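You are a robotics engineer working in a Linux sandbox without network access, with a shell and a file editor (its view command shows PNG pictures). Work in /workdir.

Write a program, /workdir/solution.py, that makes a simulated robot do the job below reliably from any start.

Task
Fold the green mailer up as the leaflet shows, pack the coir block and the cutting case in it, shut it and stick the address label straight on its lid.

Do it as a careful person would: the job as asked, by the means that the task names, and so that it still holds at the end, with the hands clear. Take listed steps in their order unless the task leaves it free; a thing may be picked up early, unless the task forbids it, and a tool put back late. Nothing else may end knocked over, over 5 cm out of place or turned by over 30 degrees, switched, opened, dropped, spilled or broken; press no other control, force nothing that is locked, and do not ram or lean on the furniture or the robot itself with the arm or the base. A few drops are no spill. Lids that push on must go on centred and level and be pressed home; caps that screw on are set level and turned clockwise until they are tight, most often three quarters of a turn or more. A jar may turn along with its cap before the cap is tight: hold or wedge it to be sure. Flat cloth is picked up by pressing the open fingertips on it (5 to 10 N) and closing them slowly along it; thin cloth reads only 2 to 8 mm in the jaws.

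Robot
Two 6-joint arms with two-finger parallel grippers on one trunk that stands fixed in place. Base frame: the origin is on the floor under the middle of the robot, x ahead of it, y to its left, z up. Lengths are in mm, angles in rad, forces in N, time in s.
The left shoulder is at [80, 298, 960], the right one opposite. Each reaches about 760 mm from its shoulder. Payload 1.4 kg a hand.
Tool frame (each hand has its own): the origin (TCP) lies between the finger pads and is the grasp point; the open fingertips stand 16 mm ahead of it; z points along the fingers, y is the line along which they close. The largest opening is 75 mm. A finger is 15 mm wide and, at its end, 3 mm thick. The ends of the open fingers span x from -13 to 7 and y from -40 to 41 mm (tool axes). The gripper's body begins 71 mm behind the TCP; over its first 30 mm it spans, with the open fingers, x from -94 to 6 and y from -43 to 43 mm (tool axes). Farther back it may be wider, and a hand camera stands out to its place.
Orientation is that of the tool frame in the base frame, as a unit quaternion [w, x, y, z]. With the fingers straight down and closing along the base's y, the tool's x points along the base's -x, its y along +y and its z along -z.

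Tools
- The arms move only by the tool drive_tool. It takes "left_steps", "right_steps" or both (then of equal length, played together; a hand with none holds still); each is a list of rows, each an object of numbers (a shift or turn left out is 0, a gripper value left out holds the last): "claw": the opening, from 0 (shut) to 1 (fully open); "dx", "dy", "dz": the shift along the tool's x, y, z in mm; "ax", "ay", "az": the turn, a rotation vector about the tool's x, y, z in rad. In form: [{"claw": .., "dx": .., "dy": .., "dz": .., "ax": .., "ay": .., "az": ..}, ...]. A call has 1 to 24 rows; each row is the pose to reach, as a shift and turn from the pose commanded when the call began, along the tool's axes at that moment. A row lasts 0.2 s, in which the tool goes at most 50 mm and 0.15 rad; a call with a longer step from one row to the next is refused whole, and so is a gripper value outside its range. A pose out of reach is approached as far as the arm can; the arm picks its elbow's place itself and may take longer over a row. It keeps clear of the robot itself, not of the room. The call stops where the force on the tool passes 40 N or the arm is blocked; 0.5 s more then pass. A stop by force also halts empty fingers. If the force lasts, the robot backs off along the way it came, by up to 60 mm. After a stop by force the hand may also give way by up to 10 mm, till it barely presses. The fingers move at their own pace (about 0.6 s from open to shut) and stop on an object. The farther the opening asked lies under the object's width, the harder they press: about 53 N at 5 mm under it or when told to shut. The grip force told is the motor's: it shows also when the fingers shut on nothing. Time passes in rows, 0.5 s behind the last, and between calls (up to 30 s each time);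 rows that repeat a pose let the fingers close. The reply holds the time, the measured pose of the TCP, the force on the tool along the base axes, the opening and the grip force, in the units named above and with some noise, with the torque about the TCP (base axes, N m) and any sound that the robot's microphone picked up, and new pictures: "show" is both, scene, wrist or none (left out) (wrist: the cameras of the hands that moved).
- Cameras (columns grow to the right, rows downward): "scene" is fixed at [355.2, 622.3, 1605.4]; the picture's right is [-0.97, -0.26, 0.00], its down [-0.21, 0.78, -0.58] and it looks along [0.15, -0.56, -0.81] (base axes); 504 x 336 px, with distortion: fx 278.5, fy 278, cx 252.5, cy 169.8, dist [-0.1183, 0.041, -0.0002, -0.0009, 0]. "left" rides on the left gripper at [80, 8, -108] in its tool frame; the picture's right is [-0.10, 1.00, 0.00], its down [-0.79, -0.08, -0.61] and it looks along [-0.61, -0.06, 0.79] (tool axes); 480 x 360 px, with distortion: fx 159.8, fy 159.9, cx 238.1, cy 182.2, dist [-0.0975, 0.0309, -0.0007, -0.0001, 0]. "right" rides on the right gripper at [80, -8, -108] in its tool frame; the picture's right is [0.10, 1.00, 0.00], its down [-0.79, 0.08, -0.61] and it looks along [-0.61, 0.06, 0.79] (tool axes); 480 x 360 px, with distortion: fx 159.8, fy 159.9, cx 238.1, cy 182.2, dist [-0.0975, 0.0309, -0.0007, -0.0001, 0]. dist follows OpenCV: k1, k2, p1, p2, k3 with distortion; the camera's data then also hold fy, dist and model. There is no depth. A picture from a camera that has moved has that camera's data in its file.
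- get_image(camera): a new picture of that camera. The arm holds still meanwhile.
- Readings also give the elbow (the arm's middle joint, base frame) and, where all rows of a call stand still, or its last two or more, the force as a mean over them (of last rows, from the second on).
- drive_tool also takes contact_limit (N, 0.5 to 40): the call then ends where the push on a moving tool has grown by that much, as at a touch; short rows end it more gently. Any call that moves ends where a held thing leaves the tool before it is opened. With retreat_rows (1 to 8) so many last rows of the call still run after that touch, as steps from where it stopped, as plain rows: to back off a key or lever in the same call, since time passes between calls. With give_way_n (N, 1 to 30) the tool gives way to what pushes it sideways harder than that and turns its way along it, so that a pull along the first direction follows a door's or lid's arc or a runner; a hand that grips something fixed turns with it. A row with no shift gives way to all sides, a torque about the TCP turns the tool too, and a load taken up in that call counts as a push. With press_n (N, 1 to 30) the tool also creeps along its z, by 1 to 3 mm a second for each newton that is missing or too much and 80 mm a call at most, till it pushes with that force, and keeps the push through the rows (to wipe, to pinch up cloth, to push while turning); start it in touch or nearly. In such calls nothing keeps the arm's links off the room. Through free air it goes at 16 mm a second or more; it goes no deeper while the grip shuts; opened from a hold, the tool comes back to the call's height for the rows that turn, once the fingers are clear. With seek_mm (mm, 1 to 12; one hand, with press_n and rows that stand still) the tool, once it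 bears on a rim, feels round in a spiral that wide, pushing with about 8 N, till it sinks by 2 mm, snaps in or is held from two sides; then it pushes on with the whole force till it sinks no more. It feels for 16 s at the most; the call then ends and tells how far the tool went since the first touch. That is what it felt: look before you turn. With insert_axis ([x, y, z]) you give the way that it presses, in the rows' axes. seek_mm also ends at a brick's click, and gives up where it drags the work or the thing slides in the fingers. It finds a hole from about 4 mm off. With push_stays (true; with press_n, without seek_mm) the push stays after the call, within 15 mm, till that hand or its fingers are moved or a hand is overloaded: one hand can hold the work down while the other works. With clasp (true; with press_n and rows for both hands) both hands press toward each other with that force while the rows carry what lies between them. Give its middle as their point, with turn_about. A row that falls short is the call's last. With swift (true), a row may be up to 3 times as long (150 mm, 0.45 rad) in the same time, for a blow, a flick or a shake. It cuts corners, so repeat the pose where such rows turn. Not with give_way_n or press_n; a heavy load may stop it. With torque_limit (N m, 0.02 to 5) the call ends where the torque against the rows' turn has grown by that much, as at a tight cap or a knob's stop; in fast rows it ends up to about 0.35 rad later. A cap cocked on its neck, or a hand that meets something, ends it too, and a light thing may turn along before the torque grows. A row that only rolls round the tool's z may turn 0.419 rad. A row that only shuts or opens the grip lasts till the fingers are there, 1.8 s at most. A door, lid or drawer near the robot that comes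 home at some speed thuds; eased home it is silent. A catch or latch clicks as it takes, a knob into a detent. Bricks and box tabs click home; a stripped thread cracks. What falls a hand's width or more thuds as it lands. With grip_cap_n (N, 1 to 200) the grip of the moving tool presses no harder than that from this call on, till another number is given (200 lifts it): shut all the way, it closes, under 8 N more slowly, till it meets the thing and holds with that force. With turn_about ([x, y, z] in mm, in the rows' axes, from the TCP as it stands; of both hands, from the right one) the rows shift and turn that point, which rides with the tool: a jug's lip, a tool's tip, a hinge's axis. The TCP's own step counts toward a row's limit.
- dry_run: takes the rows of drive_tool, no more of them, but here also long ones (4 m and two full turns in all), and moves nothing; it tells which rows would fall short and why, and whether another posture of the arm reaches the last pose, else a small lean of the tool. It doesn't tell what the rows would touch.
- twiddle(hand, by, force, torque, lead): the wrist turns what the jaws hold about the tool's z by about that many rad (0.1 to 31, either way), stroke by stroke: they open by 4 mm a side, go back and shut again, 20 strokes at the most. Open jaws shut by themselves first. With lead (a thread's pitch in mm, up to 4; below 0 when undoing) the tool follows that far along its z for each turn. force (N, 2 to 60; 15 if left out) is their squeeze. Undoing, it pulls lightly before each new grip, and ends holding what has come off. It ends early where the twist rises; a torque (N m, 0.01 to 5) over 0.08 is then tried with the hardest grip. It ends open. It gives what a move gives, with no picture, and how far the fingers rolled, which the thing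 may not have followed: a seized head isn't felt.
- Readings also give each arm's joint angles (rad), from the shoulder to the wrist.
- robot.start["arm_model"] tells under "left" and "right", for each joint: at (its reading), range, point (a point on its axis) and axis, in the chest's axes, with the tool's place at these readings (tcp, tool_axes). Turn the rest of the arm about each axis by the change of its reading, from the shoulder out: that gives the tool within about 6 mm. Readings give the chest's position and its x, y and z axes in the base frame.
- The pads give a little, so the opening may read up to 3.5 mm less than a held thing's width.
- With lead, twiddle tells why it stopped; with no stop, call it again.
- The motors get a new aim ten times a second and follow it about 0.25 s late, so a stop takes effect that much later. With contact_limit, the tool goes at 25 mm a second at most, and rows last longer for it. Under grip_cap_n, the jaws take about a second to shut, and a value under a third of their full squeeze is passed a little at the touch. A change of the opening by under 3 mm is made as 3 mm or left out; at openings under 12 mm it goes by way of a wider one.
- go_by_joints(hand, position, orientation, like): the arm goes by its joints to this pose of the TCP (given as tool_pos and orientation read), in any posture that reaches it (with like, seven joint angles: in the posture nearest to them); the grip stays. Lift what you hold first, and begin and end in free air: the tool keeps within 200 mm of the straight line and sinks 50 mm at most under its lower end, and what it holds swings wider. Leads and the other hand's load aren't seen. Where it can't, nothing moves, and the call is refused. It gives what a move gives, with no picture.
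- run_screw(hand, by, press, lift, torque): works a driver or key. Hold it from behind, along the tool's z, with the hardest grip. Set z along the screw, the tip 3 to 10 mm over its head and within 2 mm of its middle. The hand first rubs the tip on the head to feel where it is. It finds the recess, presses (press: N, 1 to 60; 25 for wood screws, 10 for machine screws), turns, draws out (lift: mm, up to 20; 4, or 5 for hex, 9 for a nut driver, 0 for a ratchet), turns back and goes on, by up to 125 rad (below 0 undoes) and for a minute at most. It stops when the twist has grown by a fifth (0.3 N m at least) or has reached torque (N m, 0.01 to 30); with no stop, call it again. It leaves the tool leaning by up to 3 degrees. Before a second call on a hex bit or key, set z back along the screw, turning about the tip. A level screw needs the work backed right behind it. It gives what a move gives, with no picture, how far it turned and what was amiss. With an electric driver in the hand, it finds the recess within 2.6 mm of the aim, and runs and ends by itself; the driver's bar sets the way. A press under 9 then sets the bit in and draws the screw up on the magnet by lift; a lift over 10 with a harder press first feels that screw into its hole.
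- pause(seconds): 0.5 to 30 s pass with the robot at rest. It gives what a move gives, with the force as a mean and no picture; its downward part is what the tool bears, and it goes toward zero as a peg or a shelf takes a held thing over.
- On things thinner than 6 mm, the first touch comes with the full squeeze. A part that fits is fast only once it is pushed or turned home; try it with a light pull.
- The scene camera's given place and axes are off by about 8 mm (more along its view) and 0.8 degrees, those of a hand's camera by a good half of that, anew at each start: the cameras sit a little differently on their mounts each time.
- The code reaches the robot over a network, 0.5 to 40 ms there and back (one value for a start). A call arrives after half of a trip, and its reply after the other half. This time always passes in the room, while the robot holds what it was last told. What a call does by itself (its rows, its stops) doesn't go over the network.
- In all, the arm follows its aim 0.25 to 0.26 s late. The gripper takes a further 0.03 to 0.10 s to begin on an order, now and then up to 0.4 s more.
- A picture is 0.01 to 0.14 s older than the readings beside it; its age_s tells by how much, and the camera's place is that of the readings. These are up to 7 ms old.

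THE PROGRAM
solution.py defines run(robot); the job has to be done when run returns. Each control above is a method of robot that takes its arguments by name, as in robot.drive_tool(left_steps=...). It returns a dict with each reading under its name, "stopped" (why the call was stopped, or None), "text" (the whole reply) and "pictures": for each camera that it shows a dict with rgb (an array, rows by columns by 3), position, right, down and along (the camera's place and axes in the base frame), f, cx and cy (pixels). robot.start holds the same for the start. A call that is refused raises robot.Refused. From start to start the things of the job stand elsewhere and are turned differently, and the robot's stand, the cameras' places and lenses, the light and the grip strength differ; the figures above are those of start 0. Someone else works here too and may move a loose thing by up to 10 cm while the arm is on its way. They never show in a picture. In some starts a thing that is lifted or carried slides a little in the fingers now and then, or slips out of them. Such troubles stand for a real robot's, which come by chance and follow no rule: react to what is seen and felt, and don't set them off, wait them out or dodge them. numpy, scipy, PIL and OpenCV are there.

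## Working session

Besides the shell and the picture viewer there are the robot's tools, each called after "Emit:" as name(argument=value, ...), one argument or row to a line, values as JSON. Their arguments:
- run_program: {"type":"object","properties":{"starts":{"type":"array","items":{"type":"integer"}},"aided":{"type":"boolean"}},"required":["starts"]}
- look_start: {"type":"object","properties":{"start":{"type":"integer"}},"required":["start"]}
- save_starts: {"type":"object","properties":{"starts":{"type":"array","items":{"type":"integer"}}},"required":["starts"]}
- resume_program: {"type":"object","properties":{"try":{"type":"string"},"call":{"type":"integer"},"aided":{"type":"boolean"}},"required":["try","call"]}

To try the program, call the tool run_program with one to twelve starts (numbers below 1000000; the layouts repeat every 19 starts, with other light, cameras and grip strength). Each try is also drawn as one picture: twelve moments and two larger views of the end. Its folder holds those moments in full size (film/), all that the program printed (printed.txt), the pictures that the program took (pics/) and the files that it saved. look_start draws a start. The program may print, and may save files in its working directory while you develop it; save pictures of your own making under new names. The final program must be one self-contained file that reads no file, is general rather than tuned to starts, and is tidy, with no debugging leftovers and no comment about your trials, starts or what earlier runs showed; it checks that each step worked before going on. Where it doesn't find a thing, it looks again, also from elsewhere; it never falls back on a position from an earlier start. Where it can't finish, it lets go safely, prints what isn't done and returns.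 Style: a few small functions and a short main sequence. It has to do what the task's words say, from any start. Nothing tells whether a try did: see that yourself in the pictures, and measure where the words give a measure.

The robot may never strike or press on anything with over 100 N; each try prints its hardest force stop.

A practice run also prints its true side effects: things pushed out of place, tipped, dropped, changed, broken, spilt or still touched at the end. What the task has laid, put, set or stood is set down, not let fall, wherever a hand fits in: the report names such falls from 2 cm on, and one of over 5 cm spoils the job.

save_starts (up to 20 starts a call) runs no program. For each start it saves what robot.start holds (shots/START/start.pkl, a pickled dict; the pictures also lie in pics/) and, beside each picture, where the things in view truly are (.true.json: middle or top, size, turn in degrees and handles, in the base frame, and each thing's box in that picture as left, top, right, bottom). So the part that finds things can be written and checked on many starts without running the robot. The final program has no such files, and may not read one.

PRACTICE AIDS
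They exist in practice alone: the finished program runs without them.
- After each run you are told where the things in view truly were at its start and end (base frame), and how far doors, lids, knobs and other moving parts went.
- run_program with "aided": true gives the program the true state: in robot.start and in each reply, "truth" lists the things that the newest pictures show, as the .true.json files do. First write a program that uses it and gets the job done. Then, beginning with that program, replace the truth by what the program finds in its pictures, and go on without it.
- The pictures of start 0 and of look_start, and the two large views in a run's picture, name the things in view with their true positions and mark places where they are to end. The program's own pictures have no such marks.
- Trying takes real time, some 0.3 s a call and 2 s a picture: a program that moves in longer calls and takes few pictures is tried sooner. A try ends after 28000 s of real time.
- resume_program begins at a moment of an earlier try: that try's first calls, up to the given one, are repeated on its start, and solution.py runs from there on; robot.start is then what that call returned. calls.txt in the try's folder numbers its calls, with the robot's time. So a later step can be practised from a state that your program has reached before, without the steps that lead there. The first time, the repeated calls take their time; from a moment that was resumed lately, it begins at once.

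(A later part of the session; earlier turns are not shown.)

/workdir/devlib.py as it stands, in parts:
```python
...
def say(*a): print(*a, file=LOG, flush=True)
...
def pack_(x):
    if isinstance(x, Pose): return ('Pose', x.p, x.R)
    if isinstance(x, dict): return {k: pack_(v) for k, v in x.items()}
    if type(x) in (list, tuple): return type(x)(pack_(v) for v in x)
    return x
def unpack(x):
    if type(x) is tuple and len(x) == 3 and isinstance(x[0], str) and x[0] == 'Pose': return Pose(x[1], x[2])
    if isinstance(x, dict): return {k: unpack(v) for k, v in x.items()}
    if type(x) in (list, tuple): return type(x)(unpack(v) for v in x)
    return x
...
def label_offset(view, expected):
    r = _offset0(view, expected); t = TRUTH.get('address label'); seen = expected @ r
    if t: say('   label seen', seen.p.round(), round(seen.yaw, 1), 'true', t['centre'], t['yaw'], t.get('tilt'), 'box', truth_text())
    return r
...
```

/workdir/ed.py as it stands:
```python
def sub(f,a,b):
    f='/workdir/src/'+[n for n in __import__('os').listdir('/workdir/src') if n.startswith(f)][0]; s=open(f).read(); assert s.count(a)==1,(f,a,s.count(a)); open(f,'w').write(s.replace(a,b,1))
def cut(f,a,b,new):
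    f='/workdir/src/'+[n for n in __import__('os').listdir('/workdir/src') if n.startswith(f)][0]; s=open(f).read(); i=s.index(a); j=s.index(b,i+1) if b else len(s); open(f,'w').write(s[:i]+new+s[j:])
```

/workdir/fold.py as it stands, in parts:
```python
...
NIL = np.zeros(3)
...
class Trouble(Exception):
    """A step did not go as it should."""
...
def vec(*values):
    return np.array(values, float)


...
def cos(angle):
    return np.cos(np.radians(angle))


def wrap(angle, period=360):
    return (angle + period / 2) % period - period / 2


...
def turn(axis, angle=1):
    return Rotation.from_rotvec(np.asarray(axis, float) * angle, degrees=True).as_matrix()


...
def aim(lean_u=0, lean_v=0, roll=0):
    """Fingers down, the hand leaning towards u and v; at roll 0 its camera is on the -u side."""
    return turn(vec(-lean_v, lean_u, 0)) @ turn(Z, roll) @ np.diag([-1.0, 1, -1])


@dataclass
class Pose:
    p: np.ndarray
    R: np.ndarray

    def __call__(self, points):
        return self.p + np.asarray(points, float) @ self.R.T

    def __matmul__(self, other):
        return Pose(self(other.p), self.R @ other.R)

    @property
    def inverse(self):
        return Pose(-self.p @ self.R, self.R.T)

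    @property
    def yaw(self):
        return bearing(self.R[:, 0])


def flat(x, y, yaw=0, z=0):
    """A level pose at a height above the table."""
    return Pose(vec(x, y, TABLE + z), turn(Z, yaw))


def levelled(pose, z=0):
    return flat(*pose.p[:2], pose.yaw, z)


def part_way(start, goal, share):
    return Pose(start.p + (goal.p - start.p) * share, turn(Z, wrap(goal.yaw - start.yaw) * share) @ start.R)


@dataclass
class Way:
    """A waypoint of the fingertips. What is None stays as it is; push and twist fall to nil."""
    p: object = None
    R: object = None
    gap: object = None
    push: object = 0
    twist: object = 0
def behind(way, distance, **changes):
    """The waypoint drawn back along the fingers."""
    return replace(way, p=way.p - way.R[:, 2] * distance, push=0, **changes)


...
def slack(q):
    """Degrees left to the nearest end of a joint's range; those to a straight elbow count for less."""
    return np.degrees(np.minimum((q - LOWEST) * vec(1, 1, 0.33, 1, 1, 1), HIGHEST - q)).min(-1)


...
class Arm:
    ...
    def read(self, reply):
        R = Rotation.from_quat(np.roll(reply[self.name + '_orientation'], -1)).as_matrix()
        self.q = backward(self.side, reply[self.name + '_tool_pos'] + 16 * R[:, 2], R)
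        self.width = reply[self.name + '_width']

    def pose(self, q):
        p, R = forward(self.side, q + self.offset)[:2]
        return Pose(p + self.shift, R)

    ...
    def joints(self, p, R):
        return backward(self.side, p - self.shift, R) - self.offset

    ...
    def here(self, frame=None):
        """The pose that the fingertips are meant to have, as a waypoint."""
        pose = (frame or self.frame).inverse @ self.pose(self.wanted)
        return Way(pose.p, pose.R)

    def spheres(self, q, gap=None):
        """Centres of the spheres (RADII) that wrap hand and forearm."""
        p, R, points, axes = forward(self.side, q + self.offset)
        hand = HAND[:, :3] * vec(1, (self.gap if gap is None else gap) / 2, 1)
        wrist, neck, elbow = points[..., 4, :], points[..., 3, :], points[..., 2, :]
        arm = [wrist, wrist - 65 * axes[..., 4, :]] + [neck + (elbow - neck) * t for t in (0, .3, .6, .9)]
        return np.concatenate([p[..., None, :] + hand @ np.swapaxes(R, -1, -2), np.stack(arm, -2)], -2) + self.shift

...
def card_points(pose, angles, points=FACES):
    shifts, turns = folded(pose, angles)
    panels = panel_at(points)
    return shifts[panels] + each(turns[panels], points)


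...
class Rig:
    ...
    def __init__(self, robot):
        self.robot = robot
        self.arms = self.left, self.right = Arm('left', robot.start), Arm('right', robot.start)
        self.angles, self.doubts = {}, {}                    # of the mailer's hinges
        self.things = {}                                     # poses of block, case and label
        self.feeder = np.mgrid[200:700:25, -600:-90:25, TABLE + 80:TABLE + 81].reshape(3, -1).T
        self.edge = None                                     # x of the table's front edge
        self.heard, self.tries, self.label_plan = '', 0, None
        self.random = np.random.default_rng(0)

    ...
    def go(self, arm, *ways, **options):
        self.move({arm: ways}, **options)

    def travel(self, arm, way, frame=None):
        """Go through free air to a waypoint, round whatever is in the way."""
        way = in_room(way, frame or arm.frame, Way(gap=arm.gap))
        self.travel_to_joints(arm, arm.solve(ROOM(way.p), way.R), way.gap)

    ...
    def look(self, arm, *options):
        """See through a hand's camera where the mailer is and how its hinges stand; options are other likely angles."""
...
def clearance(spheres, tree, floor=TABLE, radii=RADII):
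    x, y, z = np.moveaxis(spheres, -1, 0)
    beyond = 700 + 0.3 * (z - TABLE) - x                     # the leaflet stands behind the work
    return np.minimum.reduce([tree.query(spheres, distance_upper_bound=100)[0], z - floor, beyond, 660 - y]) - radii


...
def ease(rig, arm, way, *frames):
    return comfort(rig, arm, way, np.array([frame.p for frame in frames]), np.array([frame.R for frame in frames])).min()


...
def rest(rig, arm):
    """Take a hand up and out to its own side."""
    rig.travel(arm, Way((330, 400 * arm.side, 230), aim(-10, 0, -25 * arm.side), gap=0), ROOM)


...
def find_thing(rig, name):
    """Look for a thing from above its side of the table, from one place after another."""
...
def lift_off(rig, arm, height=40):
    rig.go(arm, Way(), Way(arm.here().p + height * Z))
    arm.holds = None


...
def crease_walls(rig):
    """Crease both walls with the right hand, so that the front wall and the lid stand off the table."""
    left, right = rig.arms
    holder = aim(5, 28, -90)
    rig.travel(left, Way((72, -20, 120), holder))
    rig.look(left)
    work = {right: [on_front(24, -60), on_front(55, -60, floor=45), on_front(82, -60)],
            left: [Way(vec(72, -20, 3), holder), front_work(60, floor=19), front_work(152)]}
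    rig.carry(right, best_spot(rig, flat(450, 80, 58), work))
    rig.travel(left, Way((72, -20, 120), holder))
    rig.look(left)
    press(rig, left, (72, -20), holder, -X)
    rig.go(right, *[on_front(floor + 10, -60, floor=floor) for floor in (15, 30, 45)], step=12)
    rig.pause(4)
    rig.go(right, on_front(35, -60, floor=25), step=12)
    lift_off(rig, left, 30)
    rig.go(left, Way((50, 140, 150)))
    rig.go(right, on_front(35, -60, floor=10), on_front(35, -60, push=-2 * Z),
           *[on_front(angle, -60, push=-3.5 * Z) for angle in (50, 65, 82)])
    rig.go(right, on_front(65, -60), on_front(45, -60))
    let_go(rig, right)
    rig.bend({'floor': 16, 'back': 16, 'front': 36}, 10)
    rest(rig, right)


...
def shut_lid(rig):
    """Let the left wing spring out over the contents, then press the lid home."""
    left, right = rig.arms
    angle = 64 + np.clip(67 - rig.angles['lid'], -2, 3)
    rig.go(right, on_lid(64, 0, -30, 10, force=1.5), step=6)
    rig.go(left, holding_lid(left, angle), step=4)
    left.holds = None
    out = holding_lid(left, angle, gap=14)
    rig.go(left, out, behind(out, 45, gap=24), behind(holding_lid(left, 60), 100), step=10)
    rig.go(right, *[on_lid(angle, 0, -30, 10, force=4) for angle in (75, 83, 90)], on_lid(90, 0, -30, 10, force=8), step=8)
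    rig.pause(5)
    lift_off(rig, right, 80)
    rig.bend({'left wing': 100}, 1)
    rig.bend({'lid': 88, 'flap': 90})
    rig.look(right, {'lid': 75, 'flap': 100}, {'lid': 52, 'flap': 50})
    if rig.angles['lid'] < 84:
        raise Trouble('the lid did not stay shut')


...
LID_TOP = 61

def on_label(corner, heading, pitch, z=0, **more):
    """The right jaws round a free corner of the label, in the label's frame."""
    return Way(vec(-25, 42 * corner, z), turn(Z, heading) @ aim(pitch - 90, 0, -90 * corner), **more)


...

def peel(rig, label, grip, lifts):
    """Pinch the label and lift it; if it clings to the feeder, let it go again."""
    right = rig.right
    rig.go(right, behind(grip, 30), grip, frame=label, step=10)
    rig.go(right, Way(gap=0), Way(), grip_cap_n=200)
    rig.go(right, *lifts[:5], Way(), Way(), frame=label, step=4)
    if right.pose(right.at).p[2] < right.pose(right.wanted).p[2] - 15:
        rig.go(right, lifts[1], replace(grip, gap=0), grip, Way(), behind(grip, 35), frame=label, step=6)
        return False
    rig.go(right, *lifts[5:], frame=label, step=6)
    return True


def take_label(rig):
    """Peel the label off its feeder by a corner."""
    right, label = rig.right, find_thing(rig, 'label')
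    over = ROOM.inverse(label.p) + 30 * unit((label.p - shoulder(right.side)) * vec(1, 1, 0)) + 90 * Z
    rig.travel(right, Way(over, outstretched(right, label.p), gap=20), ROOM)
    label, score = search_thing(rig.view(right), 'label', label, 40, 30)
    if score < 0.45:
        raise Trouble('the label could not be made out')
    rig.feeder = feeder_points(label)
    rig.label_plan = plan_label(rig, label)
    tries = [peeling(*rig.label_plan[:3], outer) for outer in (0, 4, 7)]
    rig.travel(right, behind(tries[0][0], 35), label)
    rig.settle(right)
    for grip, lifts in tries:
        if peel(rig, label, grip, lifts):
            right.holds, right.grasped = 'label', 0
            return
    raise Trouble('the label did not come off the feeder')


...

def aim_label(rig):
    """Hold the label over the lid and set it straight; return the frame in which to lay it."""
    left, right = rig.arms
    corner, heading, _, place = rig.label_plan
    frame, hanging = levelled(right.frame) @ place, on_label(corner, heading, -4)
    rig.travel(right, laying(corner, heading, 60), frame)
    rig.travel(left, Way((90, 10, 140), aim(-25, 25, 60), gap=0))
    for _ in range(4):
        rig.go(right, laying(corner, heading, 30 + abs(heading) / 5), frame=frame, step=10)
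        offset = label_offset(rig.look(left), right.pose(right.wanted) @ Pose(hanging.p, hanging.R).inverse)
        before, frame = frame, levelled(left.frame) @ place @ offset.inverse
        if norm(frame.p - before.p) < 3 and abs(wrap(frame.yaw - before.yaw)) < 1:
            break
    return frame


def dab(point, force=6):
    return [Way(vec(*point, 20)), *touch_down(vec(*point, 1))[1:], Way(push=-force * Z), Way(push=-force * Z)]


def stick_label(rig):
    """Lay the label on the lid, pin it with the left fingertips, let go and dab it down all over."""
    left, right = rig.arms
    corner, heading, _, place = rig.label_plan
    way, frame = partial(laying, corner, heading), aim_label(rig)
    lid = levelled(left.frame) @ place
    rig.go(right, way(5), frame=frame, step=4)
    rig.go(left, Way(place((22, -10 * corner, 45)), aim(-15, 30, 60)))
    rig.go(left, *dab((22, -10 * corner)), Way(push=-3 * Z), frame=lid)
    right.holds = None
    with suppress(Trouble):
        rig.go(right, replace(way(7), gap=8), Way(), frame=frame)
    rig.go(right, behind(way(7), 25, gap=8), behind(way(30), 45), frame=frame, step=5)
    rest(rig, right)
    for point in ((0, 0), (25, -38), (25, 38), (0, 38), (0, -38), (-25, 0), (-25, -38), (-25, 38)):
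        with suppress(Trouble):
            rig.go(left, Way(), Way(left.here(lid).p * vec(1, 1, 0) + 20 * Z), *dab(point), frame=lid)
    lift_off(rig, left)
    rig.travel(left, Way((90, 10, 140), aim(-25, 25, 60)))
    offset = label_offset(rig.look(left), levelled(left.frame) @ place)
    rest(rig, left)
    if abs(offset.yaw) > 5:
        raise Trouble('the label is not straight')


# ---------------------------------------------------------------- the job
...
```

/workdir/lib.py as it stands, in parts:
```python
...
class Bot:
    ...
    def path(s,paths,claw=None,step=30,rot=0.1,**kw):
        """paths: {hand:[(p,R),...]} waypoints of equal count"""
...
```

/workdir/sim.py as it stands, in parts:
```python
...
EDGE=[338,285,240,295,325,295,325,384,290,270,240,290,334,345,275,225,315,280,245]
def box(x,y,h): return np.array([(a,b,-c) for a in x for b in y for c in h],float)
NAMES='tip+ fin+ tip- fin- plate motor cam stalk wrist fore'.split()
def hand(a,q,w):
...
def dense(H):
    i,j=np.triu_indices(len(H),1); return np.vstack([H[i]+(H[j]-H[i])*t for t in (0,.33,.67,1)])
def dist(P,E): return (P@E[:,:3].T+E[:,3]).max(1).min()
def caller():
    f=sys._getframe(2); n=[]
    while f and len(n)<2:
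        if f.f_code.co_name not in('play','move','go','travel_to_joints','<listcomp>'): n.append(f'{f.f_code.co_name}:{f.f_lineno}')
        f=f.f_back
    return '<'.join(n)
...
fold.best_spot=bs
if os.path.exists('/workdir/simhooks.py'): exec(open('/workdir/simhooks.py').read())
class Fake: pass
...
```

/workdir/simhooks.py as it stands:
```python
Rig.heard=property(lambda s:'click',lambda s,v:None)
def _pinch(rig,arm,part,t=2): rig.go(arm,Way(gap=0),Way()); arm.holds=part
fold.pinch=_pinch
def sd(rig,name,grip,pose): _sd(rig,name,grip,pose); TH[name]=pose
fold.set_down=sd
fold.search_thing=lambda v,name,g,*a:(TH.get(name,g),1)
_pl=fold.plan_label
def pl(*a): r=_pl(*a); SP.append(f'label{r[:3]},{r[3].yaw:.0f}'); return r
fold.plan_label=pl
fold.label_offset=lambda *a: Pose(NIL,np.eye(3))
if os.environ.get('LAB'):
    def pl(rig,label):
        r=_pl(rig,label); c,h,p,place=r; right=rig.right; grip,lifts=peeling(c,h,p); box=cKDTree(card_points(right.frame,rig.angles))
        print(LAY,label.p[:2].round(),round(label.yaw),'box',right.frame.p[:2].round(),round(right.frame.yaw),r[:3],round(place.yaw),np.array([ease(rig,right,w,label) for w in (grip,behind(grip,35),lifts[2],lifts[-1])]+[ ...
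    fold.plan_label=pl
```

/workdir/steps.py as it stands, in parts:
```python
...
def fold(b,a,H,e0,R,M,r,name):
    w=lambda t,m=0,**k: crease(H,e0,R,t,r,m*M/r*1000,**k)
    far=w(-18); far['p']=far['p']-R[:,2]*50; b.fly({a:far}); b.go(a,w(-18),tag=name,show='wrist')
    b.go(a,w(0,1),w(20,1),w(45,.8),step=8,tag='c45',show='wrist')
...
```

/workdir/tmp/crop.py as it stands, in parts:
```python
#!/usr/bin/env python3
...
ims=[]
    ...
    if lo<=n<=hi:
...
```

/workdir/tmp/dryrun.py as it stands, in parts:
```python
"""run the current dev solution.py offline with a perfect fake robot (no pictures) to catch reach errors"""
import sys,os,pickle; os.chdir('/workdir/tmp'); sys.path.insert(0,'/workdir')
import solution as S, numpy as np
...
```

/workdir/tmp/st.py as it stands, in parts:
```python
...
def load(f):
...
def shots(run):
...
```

```bash
cd /workdir && cat > tmp/e1.py <<'EOF'
from ed import *
cut('8q', 'def on_label', 'def peel(', '''@dataclass
class LabelHold:
    """How the right hand takes the label: at its left (1) or right (-1) free corner, and how it is turned."""
    corner: int
    heading: float
    roll: float
    pitch: float
    flip: float                                              # the label's turn on the lid

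    @property
    def place(self):
        return Pose(LID_TOP * Z, turn(Z, self.flip))

    def way(self, pitch, z=0, **more):
        return Way(vec(-25, 42 * self.corner, z), turn(Z, self.heading) @ aim(pitch - 90, 0, self.roll), **more)

    def laying(self, z=5, **more):
        return self.way(13 + abs(self.heading) / 8, z, **more)

    def peeling(self, outer=0):
        """The grip, and waypoints that lift the label off from there, its short edge first."""
        grip = self.way(self.pitch, gap=15 + self.pitch / 3)
        grip.p += outer * vec(-0.4, self.corner, 0)
        lifts = ((1, 0, 5, 8), (2, 1, 10, 18), (4, 2, 16, 28), (6, 4, 24, 26), (10, 6, 36, 15), (12, 12, 52, 0), (8, 16, 70, 0))
        return grip, [Way(grip.p + vec(u, -self.corner * v, z + self.pitch / 6),
                          grip.R @ turn(Z, roll * self.corner * cos(self.heading))) for u, v, z, roll in lifts]


def plan_label(rig, label):
    """The hold with which the right arm best reaches both the feeder and the lid."""
    right, box = rig.right, cKDTree(card_points(rig.right.frame, rig.angles))

    def merit(hold):
        grip, lifts = hold.peeling()
        spare = [ease(rig, right, way, label) for way in (grip, behind(grip, 35), lifts[2], lifts[-1])]
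        spare += [ease(rig, right, way, right.frame @ hold.place) for way in (hold.laying(), behind(hold.laying(30), 45))]
        spare += [clearance(right.spheres(right.joints(label(grip.p), label.R @ grip.R), 20), box).min() / 2 + 9]
        return 2 * min(*spare, 6) - abs(hold.heading + 5 * hold.corner) / 30 - hold.pitch / 6 - hold.flip / 180

    options = product((-1, 1), range(-15, 91, 15), (-90, 90), (15, 22, 30, 38, 45), (0, 180))
    return max((LabelHold(corner, -corner * skew, *rest) for corner, skew, *rest in options), key=merit)


''')
sub('8q', '''    rig.label_plan = plan_label(rig, label)
    tries = [peeling(*rig.label_plan[:3], outer) for outer in (0, 4, 7)]''', '''    rig.label_hold = plan_label(rig, label)
    tries = [rig.label_hold.peeling(outer) for outer in (0, 4, 7)]''')
sub('4', 'self.label_plan', 'self.label_hold')
cut('8q', 'def aim_label', 'def dab', '''OVER_LID = Way(vec(90, 10, 140), aim(-25, 25, 60), gap=0)


def aim_label(rig, hold):
    """Hold the label over the lid and set it straight; return the frame in which to lay it."""
    left, right = rig.arms
    frame, hanging = levelled(right.frame) @ hold.place, hold.way(-4)
    rig.travel(right, hold.laying(60), frame)
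    rig.travel(left, OVER_LID)
    for _ in range(4):
        rig.go(right, hold.laying(30 + abs(hold.heading) / 5), frame=frame, step=10)
        offset = label_offset(rig.look(left), right.pose(right.wanted) @ Pose(hanging.p, hanging.R).inverse)
        before, frame = frame, levelled(left.frame) @ hold.place @ offset.inverse
        if norm(frame.p - before.p) < 3 and abs(wrap(frame.yaw - before.yaw)) < 1:
            break
    return frame


''')
cut('8q', 'def stick_label', None, '''def stick_label(rig):
    """Lay the label on the lid, pin it with the left fingertips, let go and dab it down all over."""
    left, right, hold = *rig.arms, rig.label_hold
    frame = aim_label(rig, hold)
    lid, pin = levelled(left.frame) @ hold.place, (22, -10 * hold.corner)
    rig.go(right, hold.laying(), frame=frame, step=4)
    rig.go(left, Way(hold.place((*pin, 45)), aim(-15, 30, 60)))
    rig.go(left, *dab(pin), Way(push=-3 * Z), frame=lid)
    right.holds = None
    with suppress(Trouble):
        rig.go(right, hold.laying(7, gap=8), Way(), frame=frame)
    rig.go(right, behind(hold.laying(7, gap=8), 25), behind(hold.laying(30), 45), frame=frame, step=5)
    rest(rig, right)
    for point in ((0, 0), (25, -38), (25, 38), (0, 38), (0, -38), (-25, 0), (-25, -38), (-25, 38)):
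        with suppress(Trouble):
            rig.go(left, Way(), Way(left.here(lid).p * vec(1, 1, 0) + 20 * Z), *dab(point), frame=lid)
    lift_off(rig, left)
    rig.travel(left, OVER_LID)
    offset = label_offset(rig.look(left), levelled(left.frame) @ hold.place)
    rest(rig, left)
    if abs(offset.yaw) > 5:
        raise Trouble('the label is not straight')


''')
s=open('simhooks.py').read(); s=s[:s.index("def pl(*a)")]+'''fold.label_offset=lambda *a: Pose(NIL,np.eye(3))
def pl(rig,label):
    r=_pl(rig,label); SP.append(str(list(r.__dict__.values()))); right=rig.right; grip,lifts=r.peeling(); box=cKDTree(card_points(right.frame,rig.angles))
    if os.environ.get('LAB'): print(LAY,label.p[:2].round(),round(label.yaw),'box',right.frame.p[:2].round(),round(right.frame.yaw),SP[-1],np.array([ease(rig,right,w,label) for w in (grip,behind(grip,35),lifts[2],lifts[-1])]+[ease(rig,right,w,right.frame@r.place) for w in (r.laying(),behind(r.laying(30),45))]+[clearance(right.spheres(right.joints(label(grip.p),label.R@grip.R),20),box).min()]).round())
    return r
fold.plan_label=pl
'''
open('simhooks.py','w').write(s)
s=open('devlib.py').read()
s=s.replace("    if isinstance(x, Pose): return","    if isinstance(x, LabelHold): return ('Hold', x.__dict__)\n    if isinstance(x, Pose): return")
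s=s.replace("def unpack(x):\n","def unpack(x):\n    if type(x) is tuple and len(x) == 2 and isinstance(x[0], str) and x[0] == 'Hold': return LabelHold(**x[1])\n")
s+="_plan0 = plan_label\ndef plan_label(*a): r = _plan0(*a); say('  ', r); return r\n"
open('devlib.py','w').write(s)
EOF
PYTHONPATH=. python3 tmp/e1.py
./build 'dict(show=("stick_label",), quiet=("travel","survey","rest","stroke","park","settle","pick","bring","set_down"), resume="080_start1/take_label")'; LAB=1 ./sim.py all take_label 2>&1 | grep -v fix| cut -c1-200
```

```text
0 [ 530. -239.] -25 box [473. -25.] -6 [-1, 0, 90, 15, 0] [11. 22. 10. 25. 11.  7. 12.]
1 [ 519. -181.] -25 box [485.   5.] 2 [-1, -15, 90, 22, 0] [ 6. 22.  9. 24. 16. 17. -2.]
2 [ 283. -281.] -10 box [473.   5.] 2 [-1, 75, -90, 45, 0] [ 9.  9. 14. 23. 25. 25. 65.]
3 [ 489. -334.] 17 box [485.   5.] 2 [1, -30, 90, 38, 0] [ 9. 12. 17. 24. 13.  7. 63.]
3 TROUBLE no free way for the right arm ['stick_label:1705', 'rest:829', 'travel:670']
4 [ 378. -250.] -8 box [497. -40.] -6 [1, 0, 90, 30, 0] [ 9. 10. 13. 15. 17. 12. 57.]
5 [ 350. -298.] 14 box [485.   5.] -6 [-1, 60, -90, 30, 0] [ 9. 10. 11. 17. 13. 16. 57.]
6 [ 423. -266.] -13 box [485.   5.] -2 [1, -15, 90, 15, 0] [ 9. 10. 11. 23. 17. 14. 33.]
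6 TROUBLE no free way for the right arm ['stick_label:1705', 'rest:829', 'travel:670']
7 [ 472. -315.] 16 box [473.   5.] -2 [-1, 45, -90, 15, 0] [ 9. 14. 11. 12. 12. 13. 42.]
8 [ 529. -189.] -35 box [497.   5.] 2 [-1, -15, 90, 22, 0] [ 6. 21.  9. 22. 15. 16. -1.]
9 [ 329. -313.] -12 box [485. -40.] -6 [1, -15, 90, 38, 0] [10.  8.  7. 24. 13. 10. 63.]
10 [ 463. -340.] -5 box [485. -10.] -6 [-1, 45, -90, 15, 0] [ 9. 15. 11. 19.  9. 10. 42.]
11 [ 457. -289.] 37 box [473. -25.] -6 [1, 15, -90, 15, 0] [ 6. 12.  7. 16. 15.  8. 42.]
12 [ 502. -316.] -25 box [497. -10.] -6 [1, 0, 90, 15, 0] [11. 15. 12. 25. 14. 12. 27.]
13 [ 433. -247.] -23 box [485. -10.] -2 [1, 0, 90, 15, 0] [10.  9. 12. 25. 11.  9. 18.]
14 [ 434. -366.] -6 box [473.   5.] 2 [-1, 45, -90, 15, 0] [ 9.  8.  9. 10. 17. 19. 42.]
15 [ 342. -303.] -18 box [485.   5.] -2 [1, -15, 90, 45, 0] [ 9. 13.  7. 27. 18. 15. 65.]
16 [ 543. -332.] 30 box [485. -40.] -10 [1, 15, -90, 15, 0] [ 6. 20.  7. 23. 13.  9. 42.]
17 [ 409. -416.] -13 box [473. -10.] -2 [1, -15, 90, 22, 0] [ 7.  6. 11. 10. 13. 10. 49.]
18 [ 438. -247.] -3 box [497.   5.] 2 [1, -15, 90, 22, 0] [ 9.  9. 13. 20. 16. 13. 49.]
travel:670<find_thing:906 rslack 0:2j3 1:2j3 2:2j3 4:2j3 7:2j3 9:2j3 10:2j3 11:2j3 12:2j3
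travel:670<rest:829 gap 0:12 11:15 15:21
stick_label:1700<<module>:77 gap 1:16 3:18 4:25 6:22 8:16 9:22 11:23 12:25 13:25
stick_label:1703<<module>:77 gap 1:19 3:19 4:24 6:22 8:19 9:22 11:24 12:24 13:24
stick_label:1704<<module>:77 gap 1:24 3:19 4:23 6:22 8:24 9:22 11:22 12:23 13:23
travel:670<aim_label:1678 gap 3:-19 4:16 6:5 9:5 12:16 13:16 15:5 17:5 18:5
travel:670<aim_label:1679 gap 3:-16 6:12 9:8 12:20 13:18 15:8 16:23 17:8 18:15
```

```bash
cd /workdir && cat > tmp/o2.py <<'EOF'
import sys; sys.argv=['x']; sys.path.insert(0,'/workdir'); sys.path.insert(0,'/workdir/tmp')
from st import *
from scipy.spatial import ConvexHull
src=open('/workdir/sim.py').read(); exec(src[src.index('def box('):src.index('def caller')])
rig=load('080_start1/take_label'); L,R=rig.arms; B=flat(485,0,0)
for a in rig.arms: a.offset=np.zeros(6); a.shift=NIL
holds=[LabelHold(1,-30,90,38,0),LabelHold(1,-15,90,15,0),LabelHold(1,0,90,15,0),LabelHold(1,15,-90,15,0),LabelHold(-1,-15,90,22,0),LabelHold(-1,45,-90,15,0),LabelHold(-1,75,-90,45,0)]
def gap(wl,wr):
    ql=L.joints(B(wl.p),B.R@wl.R); qr=R.joints((B@Pose(61*Z,np.eye(3)))(wr.p),B.R@wr.R)
    HL,HR=hand(L,ql,0),hand(R,qr,0); d=[(dist(dense(b),ConvexHull(a).equations),NAMES[i],NAMES[j]) for i,a in enumerate(HL) for j,b in enumerate(HR)]
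    return min(d),slack(ql)
print('cam',OVER_LID.p+OVER_LID.R@L.mount.p,[gap(OVER_LID,h.laying(35)) for h in holds[:3]])
out=[]
for lu,lv,ro in product((-35,-25,-10),(10,25,40),(-90,-60,-30,30,60,90,110)):
  Rm=aim(lu,lv,ro)
  for cam in ((10,0,215),(40,20,215),(30,50,215),(70,30,215)):
    w=Way(vec(*cam)-Rm@L.mount.p,Rm); c=Pose(w.p,w.R)@L.mount; d=c.inverse(vec(0,0,80)); off=np.degrees(np.arctan2(d[:2],d[2]))
    if w.p[2]<95 or not(-36<off[1]<-3) or abs(off[0])>40 or slack(L.joints(B(w.p),B.R@w.R))<5: continue
    g=[gap(w,h.laying(35)) for h in holds]; out.append((min(x[0][0] for x in g),lu,lv,ro,cam,w.p.round(),off.round(),round(g[0][1]),[round(x[0][0]) for x in g]))
for o in sorted(out,key=lambda o:-o[0])[:12]: print(*o)
out=[]
for lu,lv,ro in product((-20,-10,0),(20,30,40,50),(-90,-60,-30,30,60,90,110)):
    Rm=aim(lu,lv,ro); 
    if slack(L.joints(B(vec(22,0,62)),B.R@Rm))<5: continue
    g=[gap(Way(vec(22,-10*h.corner,62),Rm),h.laying(5)) for h in holds]; out.append((min(x[0][0] for x in g),lu,lv,ro,round(g[0][1]),[round(x[0][0]) for x in g]))
for o in sorted(out,key=lambda o:-o[0])[:8]: print(*o)
EOF
python3 tmp/o2.py
```

```text
cam [  1.6  -3.6 237.3] [((np.float64(76.6218066550997), 'plate', 'tip-'), np.float64(17.973158434655264)), ((np.float64(75.94924793964901), 'plate', 'tip-'), np.float64(17.973158434655264)), ((np.float64(75.0215032166991), 'plate', 'tip-'), np.float64(17.973158434655264))]
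49.424333976744606 -10 25 60 (10, 0, 215) [72. 10. 99.] [ 28. -25.] 12 [51, 50, 50, 49, 58, 70, 77]
46.90350587048442 -10 40 60 (10, 0, 215) [ 72. -22. 100.] [ 34. -11.] 15 [47, 58, 57, 54, 51, 66, 62]
46.621961546189596 -10 40 60 (30, 50, 215) [ 92.  28. 100.] [ 33. -35.] 13 [47, 58, 57, 55, 76, 104, 103]
17.730011963571314 -25 10 90 (10, 0, 215) [ 64.  54. 107.] [ 33. -30.] 6 [18, 43, 46, 46, 49, 69, 62]
10.593504906851194 -10 10 90 (10, 0, 215) [36. 53. 97.] [ 17. -29.] 6 [11, 35, 44, 46, 41, 67, 57]
37.852275681874744 0 20 30 5 [38, 40, 41, 38, 39, 59, 56]
35.48121888629885 0 20 -90 6 [35, 38, 38, 36, 36, 44, 43]
32.743891946097506 0 20 60 11 [38, 41, 42, 38, 33, 61, 60]
32.40046644603626 0 30 -90 13 [32, 33, 35, 34, 35, 47, 45]
30.876955183123414 0 30 30 11 [31, 32, 34, 35, 34, 57, 55]
30.68112276288946 0 30 60 15 [31, 32, 35, 36, 31, 58, 57]
29.67697277898526 0 40 -90 17 [31, 31, 30, 31, 36, 47, 47]
25.720275574145035 -10 20 -90 15 [29, 35, 30, 28, 26, 40, 33]
```

```bash
cd /workdir && cat > tmp/e1.py <<'EOF'
from ed import *
sub('8q', 'aim(-15, 30, 60)', 'aim(-2, 26, 60)')
cut('8q', "    rest(rig, right)\n    for point", None, '''    lift_off(rig, left, 70)
    rest(rig, right)
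    for point in ((0, 0), (25, -38), (25, 38), (0, 38), (0, -38), (-25, 0), (-25, -38), (-25, 38)):
        with suppress(Trouble):
            rig.go(left, *dab(point), Way(), Way(vec(*point, 20)), frame=lid)
    rig.travel(left, OVER_LID)
    offset = label_offset(rig.look(left), levelled(left.frame) @ hold.place)
    rest(rig, left)
    if abs(offset.yaw) > 5:
        raise Trouble('the label is not straight')


''')
sub('8p', '''    lift_off(rig, right, 80)
''', '''    lift_off(rig, right, 80)
    rest(rig, left)
''')
sub('8q', '''    right, label = rig.right, find_thing(rig, 'label')
''', '''    rest(rig, rig.left)
    right, label = rig.right, find_thing(rig, 'label')
''')
EOF
PYTHONPATH=. python3 tmp/e1.py
./build 'dict(show=("stick_label",), quiet=("travel","survey","rest","stroke","park","settle","pick","bring","set_down"), resume="080_start1/take_label")'; ./sim.py all shut_lid 2>&1 | grep -v fix| cut -c1-200; python3 - <<'EOF'
import sys; sys.path.insert(0,'/workdir')
from ed import *
sub('8q', "    rest(rig, rig.left)\n", "")
EOF
```

```text
3 TROUBLE no free way for the right arm ['stick_label:1708', 'rest:829', 'travel:670']
6 TROUBLE no free way for the right arm ['stick_label:1708', 'rest:829', 'travel:670']
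17 TROUBLE no free way for the right arm ['stick_label:1708', 'rest:829', 'travel:670']
18 TROUBLE no free way for the right arm ['stick_label:1708', 'rest:829', 'travel:670']
travel:670<find_thing:906 rslack 0:2j3 1:2j3 2:2j3 4:2j3 7:2j3 9:2j3 10:2j3 11:2j3 12:2j3
travel:670<aim_label:1681 gap 6:24 15:22 17:17
travel:670<rest:829 gap 12:15 13:19
stick_label:1711<<module>:77 lslack 14:1j2
```

Emit:
resume_program(
  try="080_start1",
  call=361,
  aided=true,
)

```text
start 1: the program ran to its end; ended at 854 s after 43 calls; force stops 0; side effects: none; picture: runs/086_start1/film.png
truly, at the start (base frame, mm): green mailer middle [459.0, 185.0, 736.0], turned -107.0 degrees; coir block middle [328.0, 377.0, 743.0], turned 101.0 degrees; green mailer inside top [463.0, 184.0, 738.0], turned -107.0 degrees; cutting case middle [597.0, 492.0, 743.0], turned -92.0 degrees; address label middle [519.0, -181.0, 810.0], turned -115.0 degrees; green mailer right front ear middle [350.0, 98.0, 736.0], turned to -0.0 degrees (shut 90.0, open 0.0); green mailer right inner wall middle [404.0, 3.0, 736.0], turned to -0.0 degrees (shut 90.0, open 0.0); green mailer right wall top middle [413.0, 33.0, 736.0], turned to -0.0 degrees (shut 90.0, open 0.0); green mailer right outer wall middle [423.0, 65.0, 736.0], turned to -0.0 degrees (shut 90.0, open 0.0); green mailer front wall middle [382.0, 208.0, 736.0], turned to 0.0 degrees (shut 90.0, open 0.0); green mailer left front ear middle [417.0, 318.0, 736.0], turned to -0.0 degrees (shut 90.0, open 0.0); green mailer right back ear middle [502.0, 52.0, 736.0], turned to 0.0 degrees (shut 90.0, open 0.0); green mailer left outer wall middle [496.0, 305.0, 736.0], turned to -0.0 degrees (shut 90.0, open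 0.0); green mailer left wall top middle [505.0, 336.0, 736.0], turned to -0.0 degrees (shut 90.0, open 0.0); green mailer left inner wall middle [515.0, 367.0, 736.0], turned to -0.0 degrees (shut 90.0, open 0.0); green mailer back wall middle [537.0, 161.0, 736.0], turned to -0.0 degrees (shut 90.0, open 0.0)
truly, at the end (base frame, mm): green mailer inside top [472.0, -5.0, 738.0], turned -84.0 degrees; address label middle [468.0, -3.0, 795.0], turned -87.0 degrees; label feeder middle [563.0, -201.0, 772.0], turned -114.0 degrees; green mailer right wall top middle [479.0, -98.0, 795.0], turned to 92.9 degrees (shut 90.0, open 0.0); green mailer left wall top middle [458.0, 86.0, 796.0], turned to 85.3 degrees (shut 90.0, open 0.0); green mailer left front ear middle [429.0, 83.0, 765.0], turned to 89.4 degrees (shut 90.0, open 0.0); green mailer left outer wall middle [458.0, 90.0, 766.0], turned to 89.5 degrees (shut 90.0, open 0.0); green mailer right outer wall middle [479.0, -101.0, 766.0], turned to 89.5 degrees (shut 90.0, open 0.0); green mailer right inner wall middle [478.0, -94.0, 766.0], turned to 86.4 degrees (shut 90.0, open 0.0); green mailer left inner wall middle [459.0, 83.0, 767.0], turned to 94.0 degrees (shut 90.0, open 0.0); green mailer right lid wing middle [479.0, -88.0, 772.0], turned to 95.6 degrees (shut 90.0, open 0.0); green mailer left lid wing middle [461.0, 73.0, 772.0], turned to 103.3 degrees (shut 90.0, open 0.0)
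truly, parts that move: green mailer right front ear turns from 90 (shut) to 0 (open) degrees: -0 at the start, -0 to 89.4 on the way, 89.4 at the end; green mailer right inner wall turns from 90 (shut) to 0 (open) degrees: -0 at the start, -0 to 91 on the way, 86.4 at the end; green mailer right wall top turns from 90 (shut) to 0 (open) degrees: -0 at the start, -0 to 92.9 on the way, 92.9 at the end; green mailer right outer wall turns from 90 (shut) to 0 (open) degrees: -0 at the start, -0 to 89.5 on the way, 89.5 at the end; green mailer front wall turns from 90 (shut) to 0 (open) degrees: 0 at the start, 0 to 89.3 on the way, 89.3 at the end; green mailer left front ear turns from 90 (shut) to 0 (open) degrees: -0 at the start, -0 to 89.4 on the way, 89.4 at the end; green mailer right back ear turns from 90 (shut) to 0 (open) degrees: 0 at the start, 0 to 0 on the way, 0 at the end; green mailer left outer wall turns from 90 (shut) to 0 (open) degrees: -0 at the start, -0 to 89.5 on the way, 89.5 at the end
```

```bash
cd /workdir && ./ll | sed 's/|.*//'; ./sheet.py 086 left,right 5 0.75 362 420
```

```text
===== take_label call 361 0s
365 THING label [518. -186.] -30 0.63 err [-1. -4.6] -5.0
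367 THING label [523. -183.] -24 0.56 err [4. -1.6] 0.6
 LabelHold(corner=-1, heading=-15, roll=90, pitch=22, flip=0)
370 peel r [-16 -214 75] d [0 -3 0] 
371 peel r [-16 -214 75] d [0 -4 3] 
372 peel r [-4 -214 114] d [1 -1 -3] 
373 peel r [0 -204 148] d [0 2 -1] 
===== stick_label call 373 24s
377 aim_label r [-24 -42 94] d [-1 2 -1] 
378 LOOK aim_label l 0.98/51 [471 -5 3] 6.9 tilt [-0.1 0. ] err [2.1 0.7] 0.6 back:89/91 front:89/89 lid:86/91 flap:90/88 Ltop:90/85 Lwing:100/103 Rwing:96/96
378 THING label on green [-1. -4.] -3 0.69
 label seen [475. 1. 825.] 3.5 true [472.0, 3.0, 816.0] -86.0 25 box lid:91 flap:88 Rwing:96 Lwing:103 Linner:94 @[469 -6] 6.3
379 aim_label r [-27 -48 94] d [-1 -2 -4] 
380 LOOK aim_label l 0.98/51 [471 -5 3] 7.0 tilt [-0.1 0. ] err [1.9 0.4] 0.7 back:89/91 front:89/89 lid:87/91 flap:90/88 Ltop:90/85 Lwing:100/103 Rwing:96/96
380 THING label on green [0. -5.] -4 0.64
 label seen [471. -6. 824.] 6.4 true [466.0, -4.0, 813.0] -84.0 23 box lid:91 flap:88 Rwing:96 Lwing:103 Linner:94 @[469 -6] 6.3
381 aim_label r [-28 -47 94] d [0 -2 -1] 
382 LOOK aim_label l 0.98/51 [471 -5 3] 7.0 tilt [-0.1 0. ] err [1.9 0.4] 0.7 back:89/91 front:89/89 lid:87/91 flap:90/88 Ltop:90/85 Lwing:100/103 Rwing:96/96
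382 THING label on green [0. -6.] -2 0.65
 label seen [470. -5. 824.] 9.9 true [465.0, -3.0, 815.0] -81.0 24 box lid:91 flap:88 Rwing:96 Lwing:103 Linner:94 @[469 -6] 6.3
383 aim_label r [-30 -46 94] d [-1 1 1] 
384 LOOK aim_label l 0.96/51 [471 -5 3] 7.0 tilt [-0.1 0. ] err [1.9 0.3] 0.7 back:89/91 front:89/89 lid:87/91 flap:90/88 Ltop:90/85 Lwing:100/103 Rwing:96/96
384 THING label on green [2. -4.] -3 0.67
 label seen [471. -3. 824.] 7.1 true [466.0, -1.0, 819.0] -84.0 23 box lid:91 flap:88 Rwing:96 Lwing:103 Linner:94 @[469 -6] 6.3
385 stick_label r [-31 -49 66] d [0 -1 0] 
386 stick_label l [22 10 106] d [-2 -1 -1] 
387 stick_label l [22 10 59] d [-1 -2 3] 
388 stick_label r [-31 -49 68] d [1 0 0] 
389 stick_label r [-73 -40 103] d [-1 0 -2] 
390 lift_off l [22 10 129] d [-1 -2 1] 
393 stick_label l [0 0 78] d [-5 2 -9] 
394 stick_label l [25 -38 78] d [-6 2 -10] 
395 stick_label l [25 38 78] d [-3 3 -5] 
396 stick_label l [0 38 78] d [-5 1 -7] 
397 stick_label l [0 -38 78] d [-6 2 -11] 
398 stick_label l [-25 0 78] d [-4 3 -6] 
399 stick_label l [-25 -38 78] d [-4 2 -10] 
400 stick_label l [-25 38 78] d [-3 2 -5] 
402 LOOK stick_label l 0.91/58 [470 -5 3] 6.9 tilt [-0.1 0. ] err [1.6 0.5] 0.6 back:89/91 front:89/89 lid:88/92 flap:90/88 Ltop:90/85 Lwing:100/103 Rwing:96/96
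402 THING label on green [1. 4.] -2 0.9
 label seen [470. -1. 796.] 4.7 true [468.0, -3.0, 795.0] -87.0 3 box lid:92 Lwing:103 Linner:94 Rwing:96 flap:88 @[469 -6] 6.3
end 404 91s
/workdir/runs/086_start1 25
```

View /workdir/tmp/c.png

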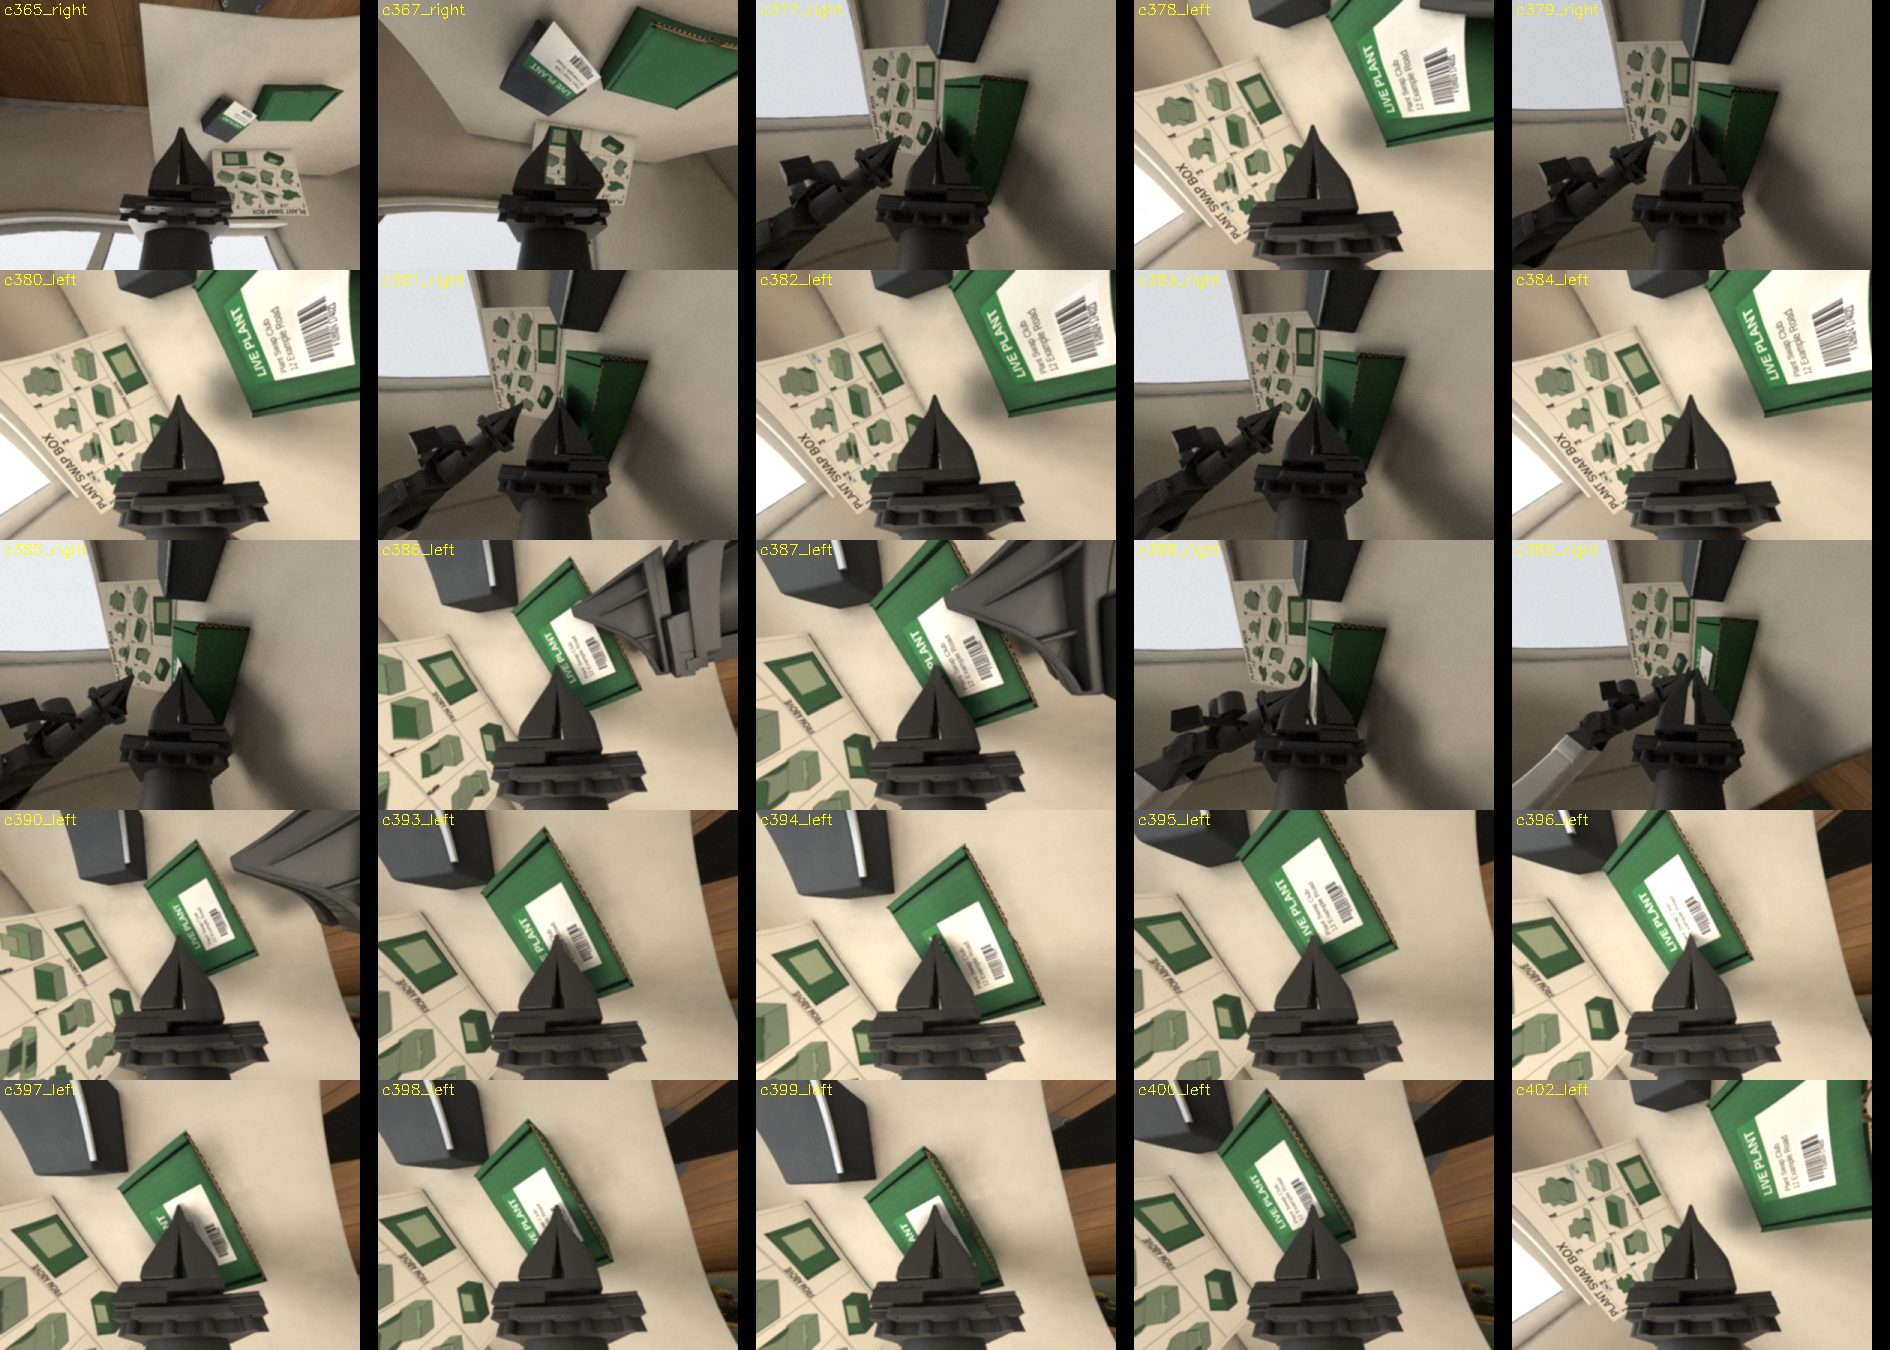

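```bash
cd /workdir && python3 - <<'EOF'
import sys; sys.path.insert(0,'/workdir/tmp')
from st import *
for r in ('080','086'):
  for n,s in shots(r).items():
    t=s['T'].get('address label')
    if t and n>370: print(r,n,t['centre'],t['yaw'],t['tilt'],t['foot_top_z'],t['size'])
EOF
tmp/crop.py 086 left 280 0 480 180 2.4 4 378 402
```

```text
080 376 [475.0, 4.0, 826.0] -90.0 8 [815.0, 837.0] [100.0, 70.0, 0.0]
080 377 [475.0, 4.0, 826.0] -90.0 8 [815.0, 837.0] [100.0, 70.0, 0.0]
086 378 [472.0, 3.0, 816.0] -86.0 25 [796.0, 835.0] [100.0, 70.0, 0.0]
086 380 [466.0, -4.0, 813.0] -84.0 23 [796.0, 831.0] [100.0, 70.0, 0.0]
086 382 [465.0, -3.0, 815.0] -81.0 24 [796.0, 834.0] [100.0, 70.0, 0.0]
086 384 [466.0, -1.0, 819.0] -84.0 23 [802.0, 837.0] [100.0, 70.0, 0.0]
086 402 [468.0, -3.0, 795.0] -87.0 3 [793.0, 797.0] [100.0, 70.0, 0.0]
```

View /workdir/runs/086_start1/c378_left.jpg

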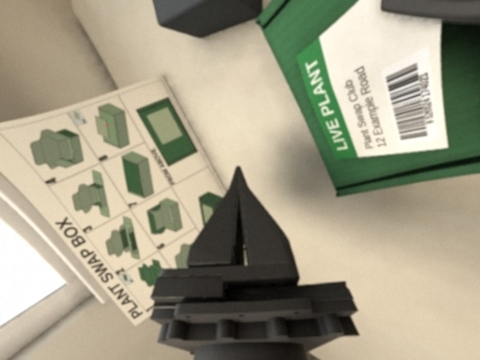

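```bash
cd /workdir && cat > tmp/e1.py <<'EOF'
from ed import *
cut('8q', 'OVER_LID =', 'def dab', '''OVER_LID = Way(vec(75, -8, 140), aim(-25, 25, 60), gap=0)


def lay_label(rig, hold):
    """Lower the label on to the lid and set it straight; return the frame in which the hand then is."""
    left, right = rig.arms
    frame = levelled(right.frame) @ hold.place
    rig.travel(right, hold.laying(70), frame)
    rig.travel(left, OVER_LID)
    for height in (50, 8, 8, 8, 8):
        rig.go(right, hold.laying(height + 8), hold.laying(height), frame=frame, step=6)
        offset = label_offset(rig.look(left), frame @ Pose((0.85 * height - 5) * Z, np.eye(3)))
        better = levelled(left.frame) @ hold.place @ offset.inverse
        if height < 10 and norm((better.p - frame.p)[:2]) < 5 and abs(wrap(better.yaw - frame.yaw)) < 1.2:
            break
        frame = better
    return frame


''')
sub('8q', 'frame = aim_label(rig, hold)', 'frame = lay_label(rig, hold)')
sub('8q', '''        spare += [clearance(right.spheres(right.joints(label(grip.p), label.R @ grip.R), 20), box).min() / 2 + 9]''',
'''        spare += [clearance(right.spheres(right.joints(label(way.p), label.R @ way.R), 20), box).min() / 2 + 4
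                  for way in (grip, lifts[2])]''')
sub('8q', '''    lift_off(rig, left, 70)
    rest(rig, right)
''', '''    lift_off(rig, left, 30)
    rig.travel(left, Way((40, 110, 150)))
    rest(rig, right)
''')
EOF
PYTHONPATH=. python3 tmp/e1.py; cp src/8q_label.py tmp/8q.bak; python3 - <<'EOF'
import sys; sys.path.insert(0,'/workdir')
from ed import *
sub('8q', '''    right, label = rig.right, find_thing(rig, 'label')
''', '''    rest(rig, rig.left)
    right, label = rig.right, find_thing(rig, 'label')
''')
EOF
./build 'dict(quiet=("travel","survey","rest","stroke","park","settle","pick","bring","set_down"), resume="080_start1/take_label")'; cp tmp/8q.bak src/8q_label.py; LAB=1 ./sim.py all shut_lid 2>&1 | grep -v fix| cut -c1-200 | grep -v '^[0-9]* \[' 
```

```text
Traceback (most recent call last):
  File "/workdir/./sim.py", line 77, in <module>
    ON[0]|=len(args)<2 or s.__name__==args[1]; s(rig)
                                               ~^^^^^
  File "/workdir/fold.py", line 1710, in stick_label
    rig.travel(left, Way((40, 110, 150)))
    ~~~~~~~~~~^^^^^^^^^^^^^^^^^^^^^^^^^^^
  File "/workdir/fold.py", line 670, in travel
    self.travel_to_joints(arm, arm.solve(ROOM(way.p), way.R), way.gap)
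                               ~~~~~~~~~^^^^^^^^^^^^^^^^^^^^
  File "/workdir/fold.py", line 233, in solve
    q, error = self.joints(p, R), np.zeros(6)
               ~~~~~~~~~~~^^^^^^
  File "/workdir/fold.py", line 226, in joints
    return backward(self.side, p - self.shift, R) - self.offset
           ~~~~~~~~^^^^^^^^^^^^^^^^^^^^^^^^^^^^^^
  File "/workdir/fold.py", line 169, in backward
    wrist = p + R @ WRIST - shoulder(side)
                ~~^~~~~~~
ValueError: matmul: Input operand 0 does not have enough dimensions (has 0, gufunc core with signature (n?,k),(k,m?)->(n?,m?) requires 1)
```

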